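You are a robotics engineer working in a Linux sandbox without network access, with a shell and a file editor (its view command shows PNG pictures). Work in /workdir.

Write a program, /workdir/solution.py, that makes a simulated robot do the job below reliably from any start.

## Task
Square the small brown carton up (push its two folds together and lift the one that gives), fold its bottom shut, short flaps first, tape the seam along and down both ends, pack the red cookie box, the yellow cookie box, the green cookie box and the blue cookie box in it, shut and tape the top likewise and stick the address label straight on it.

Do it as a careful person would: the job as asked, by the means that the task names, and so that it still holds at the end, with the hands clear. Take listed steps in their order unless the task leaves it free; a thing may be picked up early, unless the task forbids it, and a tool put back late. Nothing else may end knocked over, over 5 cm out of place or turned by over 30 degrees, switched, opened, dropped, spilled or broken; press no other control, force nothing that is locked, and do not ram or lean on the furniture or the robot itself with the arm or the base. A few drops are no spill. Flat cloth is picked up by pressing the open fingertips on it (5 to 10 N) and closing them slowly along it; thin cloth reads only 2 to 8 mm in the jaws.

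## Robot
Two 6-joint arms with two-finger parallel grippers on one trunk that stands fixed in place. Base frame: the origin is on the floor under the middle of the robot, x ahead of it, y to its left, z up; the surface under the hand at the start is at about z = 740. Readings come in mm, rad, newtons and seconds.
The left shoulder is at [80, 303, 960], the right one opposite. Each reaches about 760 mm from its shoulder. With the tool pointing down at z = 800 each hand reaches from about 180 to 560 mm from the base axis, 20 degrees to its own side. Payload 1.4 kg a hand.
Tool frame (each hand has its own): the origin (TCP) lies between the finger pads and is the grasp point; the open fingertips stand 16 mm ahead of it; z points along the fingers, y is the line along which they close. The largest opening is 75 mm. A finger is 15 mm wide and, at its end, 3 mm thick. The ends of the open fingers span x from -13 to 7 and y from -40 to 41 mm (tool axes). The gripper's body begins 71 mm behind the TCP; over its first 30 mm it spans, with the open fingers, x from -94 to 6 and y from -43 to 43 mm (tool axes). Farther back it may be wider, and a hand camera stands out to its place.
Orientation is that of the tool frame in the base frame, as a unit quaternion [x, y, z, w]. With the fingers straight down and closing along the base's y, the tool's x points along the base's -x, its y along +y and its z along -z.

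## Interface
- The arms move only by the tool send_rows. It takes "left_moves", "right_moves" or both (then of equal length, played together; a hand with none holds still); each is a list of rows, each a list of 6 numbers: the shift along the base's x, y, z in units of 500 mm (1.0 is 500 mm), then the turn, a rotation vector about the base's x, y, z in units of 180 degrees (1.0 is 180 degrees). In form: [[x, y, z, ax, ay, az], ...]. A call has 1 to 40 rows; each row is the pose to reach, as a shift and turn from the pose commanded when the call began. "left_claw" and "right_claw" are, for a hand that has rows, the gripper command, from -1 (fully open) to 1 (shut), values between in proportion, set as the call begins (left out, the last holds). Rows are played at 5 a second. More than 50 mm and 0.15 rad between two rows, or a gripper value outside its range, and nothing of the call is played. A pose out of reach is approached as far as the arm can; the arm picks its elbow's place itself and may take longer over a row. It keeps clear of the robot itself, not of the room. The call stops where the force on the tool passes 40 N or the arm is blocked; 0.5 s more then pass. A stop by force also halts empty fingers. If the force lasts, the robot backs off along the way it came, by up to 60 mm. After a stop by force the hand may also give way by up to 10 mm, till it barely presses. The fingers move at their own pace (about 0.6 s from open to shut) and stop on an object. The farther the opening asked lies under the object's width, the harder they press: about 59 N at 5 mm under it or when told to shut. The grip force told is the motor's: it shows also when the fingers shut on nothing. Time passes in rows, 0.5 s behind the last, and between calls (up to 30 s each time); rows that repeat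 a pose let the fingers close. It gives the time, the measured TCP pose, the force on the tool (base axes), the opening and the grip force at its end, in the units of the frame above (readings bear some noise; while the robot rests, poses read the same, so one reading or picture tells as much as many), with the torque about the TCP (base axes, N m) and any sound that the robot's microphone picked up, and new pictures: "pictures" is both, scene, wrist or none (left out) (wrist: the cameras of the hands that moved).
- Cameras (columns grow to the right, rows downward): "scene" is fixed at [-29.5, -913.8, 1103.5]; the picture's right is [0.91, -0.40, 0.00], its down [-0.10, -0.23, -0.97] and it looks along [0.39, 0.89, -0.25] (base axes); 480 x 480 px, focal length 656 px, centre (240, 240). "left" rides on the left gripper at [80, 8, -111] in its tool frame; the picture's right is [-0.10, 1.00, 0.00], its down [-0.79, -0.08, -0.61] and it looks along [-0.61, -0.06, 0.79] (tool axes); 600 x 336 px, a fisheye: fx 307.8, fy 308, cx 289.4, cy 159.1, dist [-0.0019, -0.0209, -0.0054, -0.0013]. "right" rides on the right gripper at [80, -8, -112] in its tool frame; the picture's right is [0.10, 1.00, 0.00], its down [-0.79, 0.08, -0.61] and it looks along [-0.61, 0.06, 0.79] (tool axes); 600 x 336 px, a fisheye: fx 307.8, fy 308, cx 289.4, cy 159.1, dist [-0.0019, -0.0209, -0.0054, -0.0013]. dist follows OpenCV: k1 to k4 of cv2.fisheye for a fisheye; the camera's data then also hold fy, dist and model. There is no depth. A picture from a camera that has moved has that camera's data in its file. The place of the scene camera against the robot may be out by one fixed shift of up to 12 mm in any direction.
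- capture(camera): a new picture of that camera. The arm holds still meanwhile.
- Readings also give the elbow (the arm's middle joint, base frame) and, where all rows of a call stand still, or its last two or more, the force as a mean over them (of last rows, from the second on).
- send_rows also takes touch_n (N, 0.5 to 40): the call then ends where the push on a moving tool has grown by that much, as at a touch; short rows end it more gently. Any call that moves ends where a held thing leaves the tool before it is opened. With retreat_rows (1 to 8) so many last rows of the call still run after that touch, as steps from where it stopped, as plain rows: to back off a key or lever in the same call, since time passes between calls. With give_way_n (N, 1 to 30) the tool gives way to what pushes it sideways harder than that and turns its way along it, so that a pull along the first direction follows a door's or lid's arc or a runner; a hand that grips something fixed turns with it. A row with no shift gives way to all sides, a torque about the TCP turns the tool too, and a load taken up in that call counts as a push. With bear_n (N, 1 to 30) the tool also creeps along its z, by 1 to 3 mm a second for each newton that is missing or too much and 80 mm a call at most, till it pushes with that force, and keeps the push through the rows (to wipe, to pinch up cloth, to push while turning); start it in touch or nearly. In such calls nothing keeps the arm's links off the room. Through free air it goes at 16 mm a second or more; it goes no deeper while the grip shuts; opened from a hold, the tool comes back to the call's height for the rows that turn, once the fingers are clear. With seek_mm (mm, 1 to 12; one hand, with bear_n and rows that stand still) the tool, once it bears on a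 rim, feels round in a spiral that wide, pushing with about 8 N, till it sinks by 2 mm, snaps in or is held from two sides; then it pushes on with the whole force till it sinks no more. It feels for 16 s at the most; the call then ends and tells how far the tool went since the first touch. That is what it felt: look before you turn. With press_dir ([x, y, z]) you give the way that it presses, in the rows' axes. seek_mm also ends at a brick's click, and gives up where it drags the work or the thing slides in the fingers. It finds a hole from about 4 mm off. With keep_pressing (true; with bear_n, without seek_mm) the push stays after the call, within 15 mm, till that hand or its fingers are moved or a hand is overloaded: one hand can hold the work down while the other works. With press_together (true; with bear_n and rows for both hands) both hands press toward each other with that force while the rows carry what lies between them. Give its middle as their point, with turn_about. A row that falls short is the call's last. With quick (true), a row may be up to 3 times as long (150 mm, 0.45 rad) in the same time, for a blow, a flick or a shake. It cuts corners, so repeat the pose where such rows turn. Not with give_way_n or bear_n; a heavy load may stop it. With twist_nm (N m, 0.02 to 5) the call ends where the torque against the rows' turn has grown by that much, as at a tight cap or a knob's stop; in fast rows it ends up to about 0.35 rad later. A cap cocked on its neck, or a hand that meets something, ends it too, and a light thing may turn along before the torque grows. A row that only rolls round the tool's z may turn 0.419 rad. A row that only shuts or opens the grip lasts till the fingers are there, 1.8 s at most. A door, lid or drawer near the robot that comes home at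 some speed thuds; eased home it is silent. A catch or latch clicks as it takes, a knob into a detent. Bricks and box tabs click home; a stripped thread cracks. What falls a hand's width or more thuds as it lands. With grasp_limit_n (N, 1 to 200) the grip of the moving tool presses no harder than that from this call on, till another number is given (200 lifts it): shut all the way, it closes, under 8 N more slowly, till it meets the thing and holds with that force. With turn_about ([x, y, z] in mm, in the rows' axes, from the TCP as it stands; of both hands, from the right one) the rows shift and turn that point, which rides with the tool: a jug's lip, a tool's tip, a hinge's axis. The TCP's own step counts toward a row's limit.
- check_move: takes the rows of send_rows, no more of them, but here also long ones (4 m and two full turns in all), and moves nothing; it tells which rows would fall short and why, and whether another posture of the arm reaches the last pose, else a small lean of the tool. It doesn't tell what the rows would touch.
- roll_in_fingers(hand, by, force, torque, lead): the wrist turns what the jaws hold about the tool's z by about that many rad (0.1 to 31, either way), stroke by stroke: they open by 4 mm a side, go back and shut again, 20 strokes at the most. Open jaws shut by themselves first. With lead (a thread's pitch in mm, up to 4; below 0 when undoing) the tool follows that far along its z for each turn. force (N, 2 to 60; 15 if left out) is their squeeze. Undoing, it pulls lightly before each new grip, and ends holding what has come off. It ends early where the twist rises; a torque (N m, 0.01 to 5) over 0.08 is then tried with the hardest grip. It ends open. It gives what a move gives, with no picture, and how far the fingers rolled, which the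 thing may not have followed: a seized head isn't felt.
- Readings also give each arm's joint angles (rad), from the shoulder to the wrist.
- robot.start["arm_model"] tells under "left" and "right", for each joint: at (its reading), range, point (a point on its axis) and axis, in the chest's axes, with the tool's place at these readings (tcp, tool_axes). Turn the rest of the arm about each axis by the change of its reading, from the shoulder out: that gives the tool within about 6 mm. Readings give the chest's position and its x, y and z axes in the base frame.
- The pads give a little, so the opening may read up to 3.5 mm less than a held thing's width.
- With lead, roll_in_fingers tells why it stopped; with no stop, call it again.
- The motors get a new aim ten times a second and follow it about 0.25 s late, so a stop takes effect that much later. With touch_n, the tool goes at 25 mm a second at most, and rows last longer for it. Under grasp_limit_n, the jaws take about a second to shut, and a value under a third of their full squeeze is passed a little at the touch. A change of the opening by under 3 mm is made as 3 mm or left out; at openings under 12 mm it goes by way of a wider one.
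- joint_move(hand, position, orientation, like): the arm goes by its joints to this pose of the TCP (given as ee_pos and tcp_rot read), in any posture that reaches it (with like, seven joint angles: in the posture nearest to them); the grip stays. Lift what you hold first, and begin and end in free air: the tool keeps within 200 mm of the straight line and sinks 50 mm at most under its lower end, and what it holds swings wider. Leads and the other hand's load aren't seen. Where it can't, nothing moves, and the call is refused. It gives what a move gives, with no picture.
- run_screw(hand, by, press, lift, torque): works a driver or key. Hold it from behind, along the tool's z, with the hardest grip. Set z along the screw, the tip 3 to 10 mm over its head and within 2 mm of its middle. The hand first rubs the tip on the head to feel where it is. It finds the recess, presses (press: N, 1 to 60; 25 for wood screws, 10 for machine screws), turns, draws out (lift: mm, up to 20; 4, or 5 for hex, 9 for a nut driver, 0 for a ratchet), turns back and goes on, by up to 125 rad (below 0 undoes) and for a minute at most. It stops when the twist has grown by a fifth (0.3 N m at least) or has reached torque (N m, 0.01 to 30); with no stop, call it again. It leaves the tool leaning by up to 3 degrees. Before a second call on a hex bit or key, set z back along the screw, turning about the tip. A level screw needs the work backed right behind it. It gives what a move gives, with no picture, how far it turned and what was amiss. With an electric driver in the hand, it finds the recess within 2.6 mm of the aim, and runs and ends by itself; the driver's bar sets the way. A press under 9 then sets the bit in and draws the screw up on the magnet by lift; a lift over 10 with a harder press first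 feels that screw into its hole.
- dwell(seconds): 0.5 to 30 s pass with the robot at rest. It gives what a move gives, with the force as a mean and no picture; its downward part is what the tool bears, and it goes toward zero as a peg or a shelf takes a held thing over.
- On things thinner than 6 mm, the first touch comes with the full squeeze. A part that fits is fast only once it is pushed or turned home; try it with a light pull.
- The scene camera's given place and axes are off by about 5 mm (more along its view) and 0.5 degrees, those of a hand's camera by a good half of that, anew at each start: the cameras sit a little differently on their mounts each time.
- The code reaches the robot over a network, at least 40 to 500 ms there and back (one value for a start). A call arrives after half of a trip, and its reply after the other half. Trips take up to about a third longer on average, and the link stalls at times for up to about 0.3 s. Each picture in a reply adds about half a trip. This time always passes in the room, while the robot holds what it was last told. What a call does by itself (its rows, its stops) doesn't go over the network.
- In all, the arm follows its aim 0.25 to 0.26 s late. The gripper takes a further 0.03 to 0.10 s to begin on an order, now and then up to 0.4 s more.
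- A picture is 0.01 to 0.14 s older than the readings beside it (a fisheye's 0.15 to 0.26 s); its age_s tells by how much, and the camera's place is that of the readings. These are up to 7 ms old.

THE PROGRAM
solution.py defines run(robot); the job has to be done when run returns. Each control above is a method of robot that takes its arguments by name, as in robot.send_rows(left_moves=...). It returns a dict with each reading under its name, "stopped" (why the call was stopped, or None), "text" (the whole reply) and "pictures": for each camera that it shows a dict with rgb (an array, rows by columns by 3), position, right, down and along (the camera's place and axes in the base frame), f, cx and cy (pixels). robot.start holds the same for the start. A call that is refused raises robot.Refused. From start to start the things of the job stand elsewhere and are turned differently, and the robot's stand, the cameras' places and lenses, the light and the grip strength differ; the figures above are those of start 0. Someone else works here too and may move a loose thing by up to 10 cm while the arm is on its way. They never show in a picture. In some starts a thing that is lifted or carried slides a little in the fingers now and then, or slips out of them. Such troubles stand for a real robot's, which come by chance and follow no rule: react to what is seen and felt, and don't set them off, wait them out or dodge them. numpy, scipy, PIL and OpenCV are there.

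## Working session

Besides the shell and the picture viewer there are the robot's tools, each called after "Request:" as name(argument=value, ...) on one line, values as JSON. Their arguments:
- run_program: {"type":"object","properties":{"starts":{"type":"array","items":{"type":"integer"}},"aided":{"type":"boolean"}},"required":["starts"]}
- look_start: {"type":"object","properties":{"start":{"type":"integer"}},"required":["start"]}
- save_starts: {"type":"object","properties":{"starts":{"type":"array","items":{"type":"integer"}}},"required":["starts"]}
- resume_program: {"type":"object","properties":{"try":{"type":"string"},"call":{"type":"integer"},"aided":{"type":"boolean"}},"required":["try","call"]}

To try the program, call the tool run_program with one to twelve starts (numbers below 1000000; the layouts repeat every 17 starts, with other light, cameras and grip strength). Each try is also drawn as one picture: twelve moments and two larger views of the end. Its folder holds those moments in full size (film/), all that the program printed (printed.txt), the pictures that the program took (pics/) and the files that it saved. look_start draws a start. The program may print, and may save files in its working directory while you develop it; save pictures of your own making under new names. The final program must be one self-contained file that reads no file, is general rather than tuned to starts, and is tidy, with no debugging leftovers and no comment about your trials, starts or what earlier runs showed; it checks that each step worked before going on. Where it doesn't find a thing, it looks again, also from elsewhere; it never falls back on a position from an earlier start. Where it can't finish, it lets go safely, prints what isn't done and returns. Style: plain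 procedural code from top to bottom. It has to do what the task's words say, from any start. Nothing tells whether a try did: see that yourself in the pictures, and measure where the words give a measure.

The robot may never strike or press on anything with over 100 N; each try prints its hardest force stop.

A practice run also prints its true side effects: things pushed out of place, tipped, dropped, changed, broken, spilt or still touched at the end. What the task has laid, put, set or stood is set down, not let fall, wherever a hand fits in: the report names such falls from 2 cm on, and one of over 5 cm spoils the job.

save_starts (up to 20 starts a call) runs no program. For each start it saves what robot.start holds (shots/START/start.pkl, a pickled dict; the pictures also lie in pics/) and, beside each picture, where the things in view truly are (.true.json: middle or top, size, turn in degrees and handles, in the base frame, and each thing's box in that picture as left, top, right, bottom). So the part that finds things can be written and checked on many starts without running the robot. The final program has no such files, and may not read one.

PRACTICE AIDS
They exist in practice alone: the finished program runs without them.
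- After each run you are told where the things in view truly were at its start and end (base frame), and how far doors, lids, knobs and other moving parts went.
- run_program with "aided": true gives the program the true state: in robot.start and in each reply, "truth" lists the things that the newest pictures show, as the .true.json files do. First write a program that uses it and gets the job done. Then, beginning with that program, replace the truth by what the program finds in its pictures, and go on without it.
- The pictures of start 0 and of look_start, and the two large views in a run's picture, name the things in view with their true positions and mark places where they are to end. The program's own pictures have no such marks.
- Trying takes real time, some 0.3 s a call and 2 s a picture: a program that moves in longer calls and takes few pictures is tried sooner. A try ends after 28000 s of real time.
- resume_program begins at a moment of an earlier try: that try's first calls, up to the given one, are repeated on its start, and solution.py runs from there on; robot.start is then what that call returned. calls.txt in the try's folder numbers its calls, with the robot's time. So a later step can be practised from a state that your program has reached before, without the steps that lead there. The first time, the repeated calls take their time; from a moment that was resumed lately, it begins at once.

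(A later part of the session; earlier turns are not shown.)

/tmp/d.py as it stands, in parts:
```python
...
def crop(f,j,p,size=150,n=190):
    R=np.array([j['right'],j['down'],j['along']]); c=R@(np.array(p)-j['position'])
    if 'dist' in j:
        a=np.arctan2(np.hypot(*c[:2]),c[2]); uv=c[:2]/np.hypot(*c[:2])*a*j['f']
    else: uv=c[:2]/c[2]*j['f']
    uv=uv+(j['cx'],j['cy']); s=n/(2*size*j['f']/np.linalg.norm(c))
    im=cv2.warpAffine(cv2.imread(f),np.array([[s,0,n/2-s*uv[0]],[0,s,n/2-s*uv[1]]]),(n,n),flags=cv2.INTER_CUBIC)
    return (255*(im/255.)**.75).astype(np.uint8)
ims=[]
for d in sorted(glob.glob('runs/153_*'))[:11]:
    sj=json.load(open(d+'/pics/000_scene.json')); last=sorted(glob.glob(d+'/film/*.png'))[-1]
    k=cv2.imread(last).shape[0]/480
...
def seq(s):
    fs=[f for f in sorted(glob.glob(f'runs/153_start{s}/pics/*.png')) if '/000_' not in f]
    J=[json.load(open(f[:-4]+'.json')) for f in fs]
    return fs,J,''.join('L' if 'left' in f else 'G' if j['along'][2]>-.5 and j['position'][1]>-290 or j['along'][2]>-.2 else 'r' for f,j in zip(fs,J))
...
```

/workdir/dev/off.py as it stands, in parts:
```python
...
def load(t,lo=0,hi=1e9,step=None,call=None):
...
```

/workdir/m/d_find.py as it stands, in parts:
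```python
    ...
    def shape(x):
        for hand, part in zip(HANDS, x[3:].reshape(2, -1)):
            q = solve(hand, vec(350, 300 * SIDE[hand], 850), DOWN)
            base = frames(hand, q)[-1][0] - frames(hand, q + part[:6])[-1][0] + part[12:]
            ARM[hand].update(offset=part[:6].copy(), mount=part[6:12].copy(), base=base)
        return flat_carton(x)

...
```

View /workdir/view/a.png

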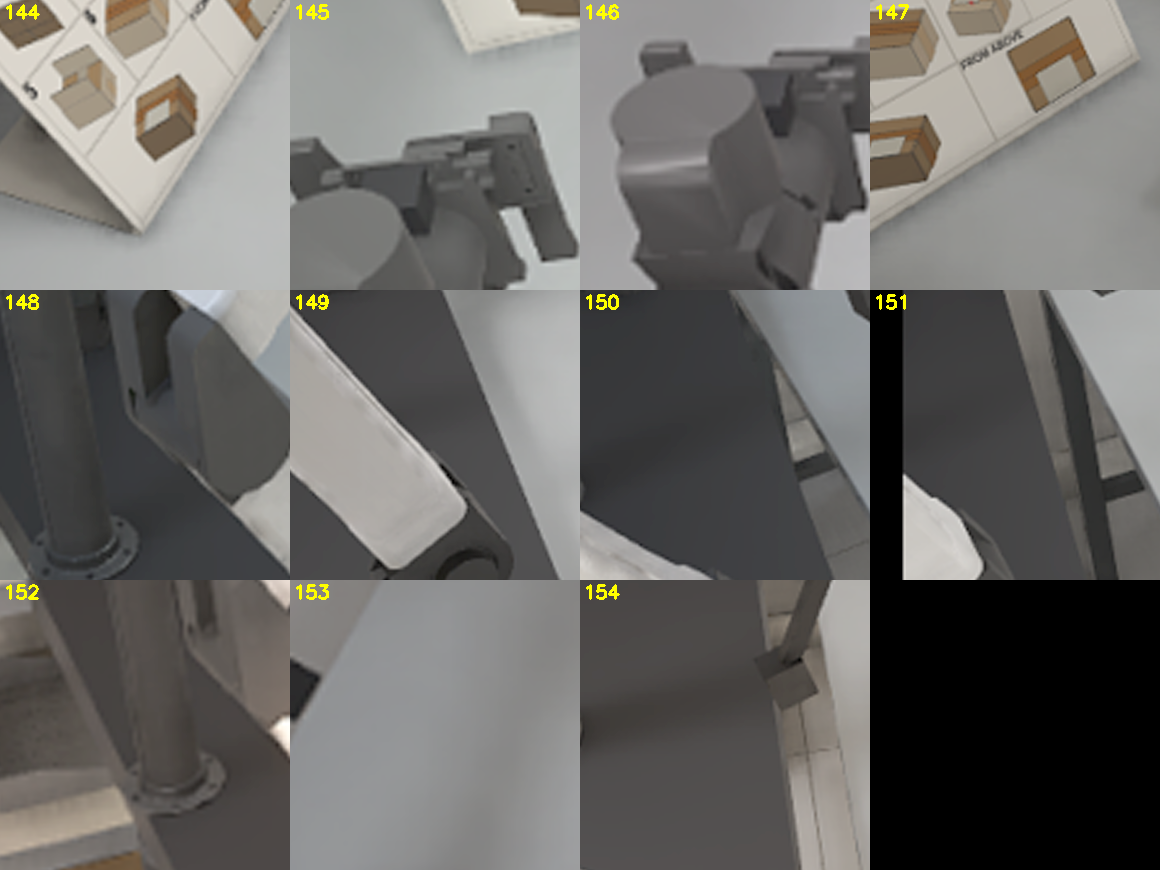

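View /workdir/view/b.png

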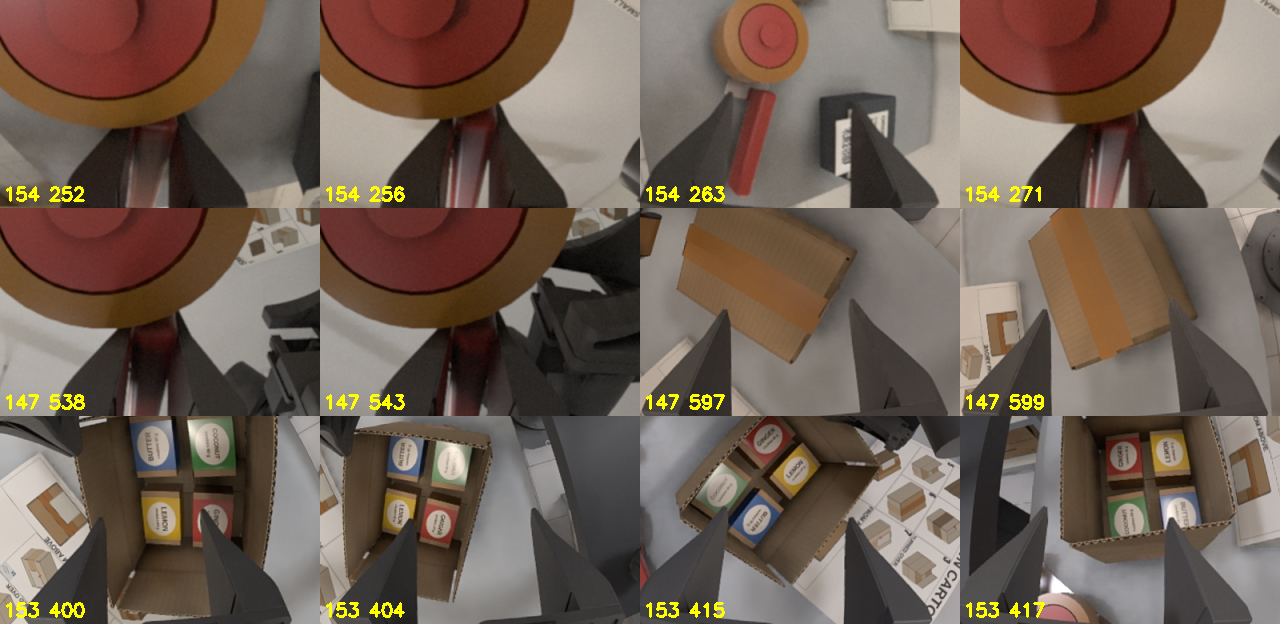

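```bash
cd /workdir && sed -n '1,9p' /tmp/c.py > /tmp/d.py && cat >> /tmp/d.py <<'E'
ims=[]
for d in sorted(glob.glob('runs/153_*'))[:11]:
    sj=json.load(open(d+'/pics/000_scene.json')); last=sorted(glob.glob(d+'/film/*.png'))[-1]
    h,w=cv2.imread(last).shape[:2]; k=h/480
    for n in ('f','cx','cy'): sj[n]*=k
    sj['cx']+=(w-h)/2
    sj.pop('dist',0)
    im=crop(last,sj,(408,-22,792),140,290); cv2.putText(im,d[-3:],(3,18),0,.6,(0,255,255),2); ims.append(im)
ims.append(ims[0]*0)
cv2.imwrite('view/a.png',np.vstack([np.hstack(ims[i:i+4]) for i in range(0,12,4)]))
import itertools
for s in (144,145,146,147,149,150,151,152,153):
    fs=[f for f in sorted(glob.glob(f'runs/153_start{s}/pics/*.png')) if '/000_' not in f]
    J=[json.load(open(f[:-4]+'.json')) for f in fs]
    t=''.join('L' if 'left' in f else 'r' for f in fs); k=t.index('LLrrrrL',60)+6; e=t.index('r',k)
    print(s,' '.join('%s:%d,%d,%d'%(fs[i][23:26],*J[i]['position']) for i in range(k+2,e-2)))
E
python3 /tmp/d.py
```

```text
144 378:351,449,951 386:400,181,1091 388:549,313,946 397:405,177,1090 399:385,374,950 401:317,344,1064 403:393,230,1067 405:314,447,946 414:292,36,1089 416:552,212,854 424:381,291,853 426:394,368,948 435:297,34,1089
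145 363:414,540,946 371:398,168,1094 374:367,400,949 382:404,164,1093 384:402,422,947 393:274,37,1093 395:127,357,1108 397:192,261,1067 404:209,337,1066 406:267,242,1053 408:328,285,949 416:278,33,1093
146 349:246,282,942 358:390,174,1094 360:398,567,944 368:395,170,1095 371:405,417,941 379:284,31,1095 381:259,462,941 390:290,27,1095
147 378:380,385,942 387:397,168,1095 390:349,311,947 399:401,161,1094 401:576,169,950 409:277,36,1097 412:425,471,925 420:376,350,926 422:379,381,943 430:283,31,1097
149 375:238,398,942 383:389,171,1096 386:498,354,945 394:394,168,1097 396:391,375,942 405:281,28,1092 407:356,280,942 409:260,317,1063 411:329,215,1047 413:326,220,941 422:287,23,1091
150 361:387,343,948 370:399,162,1097 372:411,470,941 380:405,159,1096 383:319,572,941 391:265,44,1091 393:501,462,906 403:364,325,905 405:368,385,941 413:272,37,1091
151 359:287,421,944 368:395,170,1099 370:394,562,947 378:400,165,1100 380:405,429,948 389:279,35,1092 391:497,285,882 400:376,304,879 402:380,376,943 410:285,32,1094
152 395:421,415,943 403:405,176,1088 405:312,434,940 414:412,169,1088 416:437,290,950 424:287,43,1096 427:533,257,880 435:374,307,878 437:381,383,947 445:291,39,1097
153 348:308,245,943 357:406,169,1095 359:357,395,951 368:411,166,1096 370:281,475,949 378:282,38,1086 381:421,455,904 389:379,316,903 391:386,365,946 400:288,34,1087
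```

View /workdir/view/a.png

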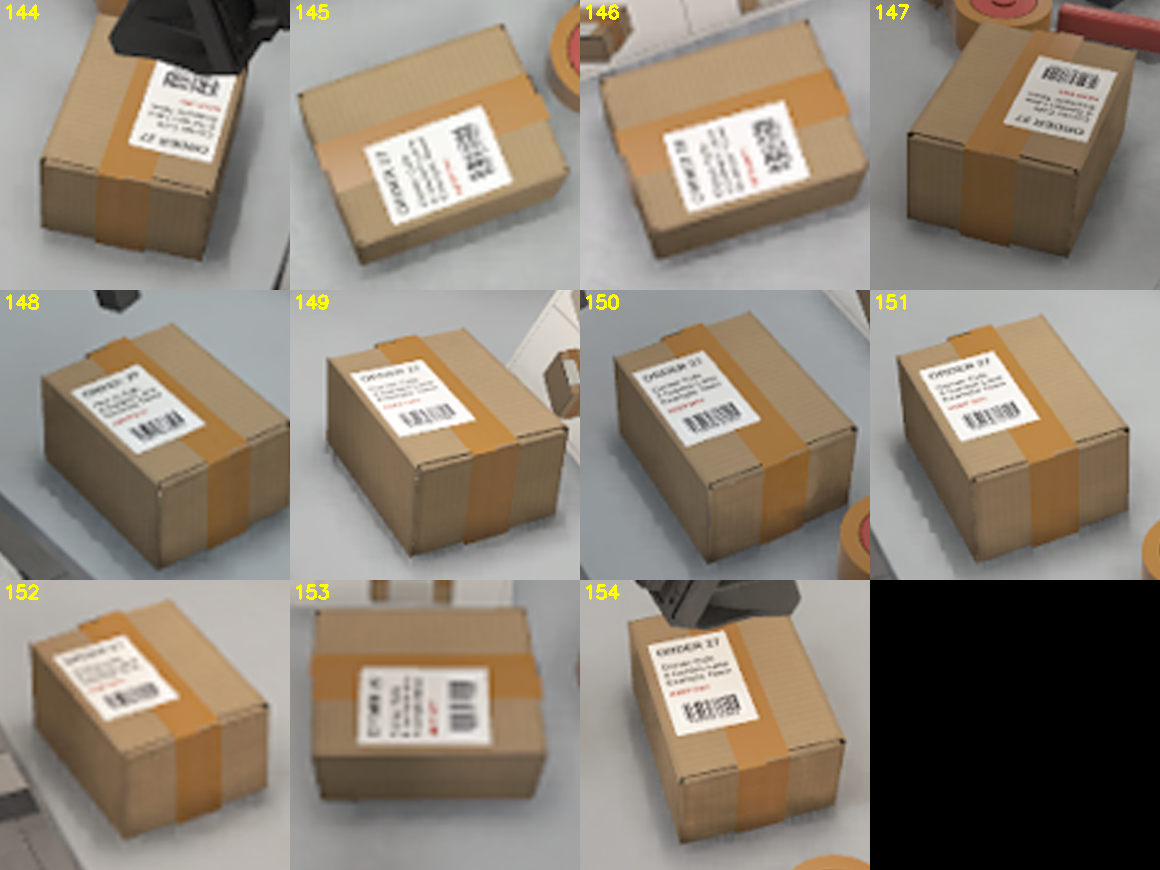

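```bash
cd /workdir && python3 - <<'E'
import cv2,numpy as np
ims=[]
for s,ns in ((144,(397,399,401,405)),(145,(395,397,404,408)),(149,(405,407,409,413))):
    for n in ns:
        im=cv2.resize(cv2.imread(f'runs/153_start{s}/pics/{n}_left.png')[:280,40:560],None,fx=.62,fy=.62,interpolation=cv2.INTER_AREA); cv2.putText(im,f'{s} {n}',(3,168),0,.6,(0,255,255),2); ims.append(im)
cv2.imwrite('view/a.png',np.vstack([np.hstack(ims[i:i+4]) for i in range(0,12,4)]))
E
cmp solution.py src/final_153.py && echo unchanged; grep -n -i "open(\|pickle\|truth\|start [0-9]\|layout\|trial\|debug" solution.py | grep -v "def crack_open\|crack_open(" | head; grep -n "^import\|^from" solution.py
```

```text
unchanged
6:import re
7:from contextlib import contextmanager, suppress
9:import cv2
10:import numpy as np
11:from scipy.ndimage import map_coordinates
12:from scipy.optimize import least_squares
13:from scipy.spatial.transform import Rotation
```

View /workdir/view/a.png

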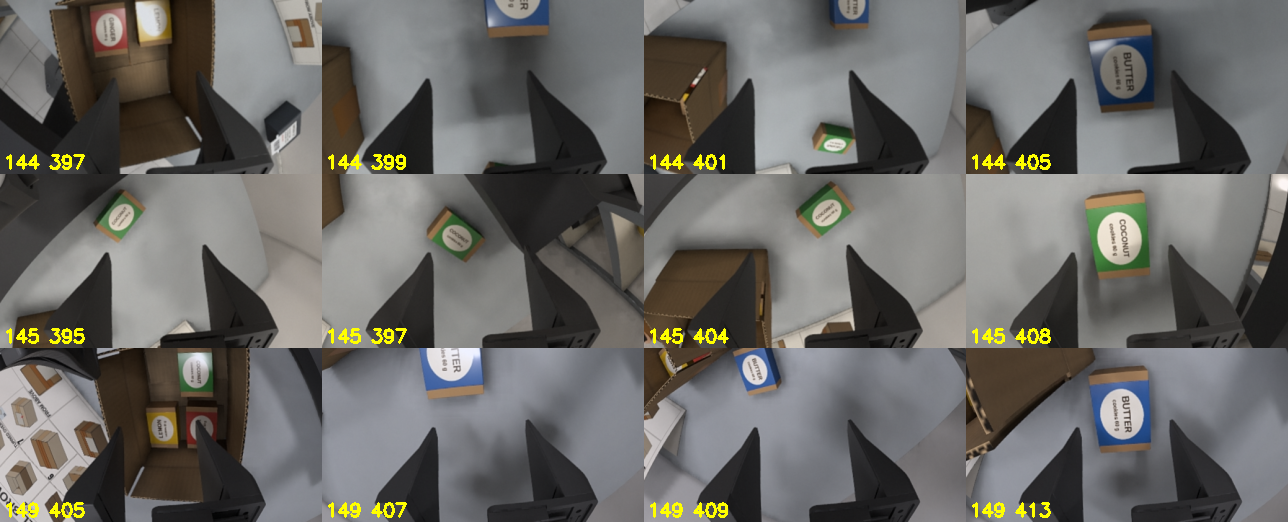

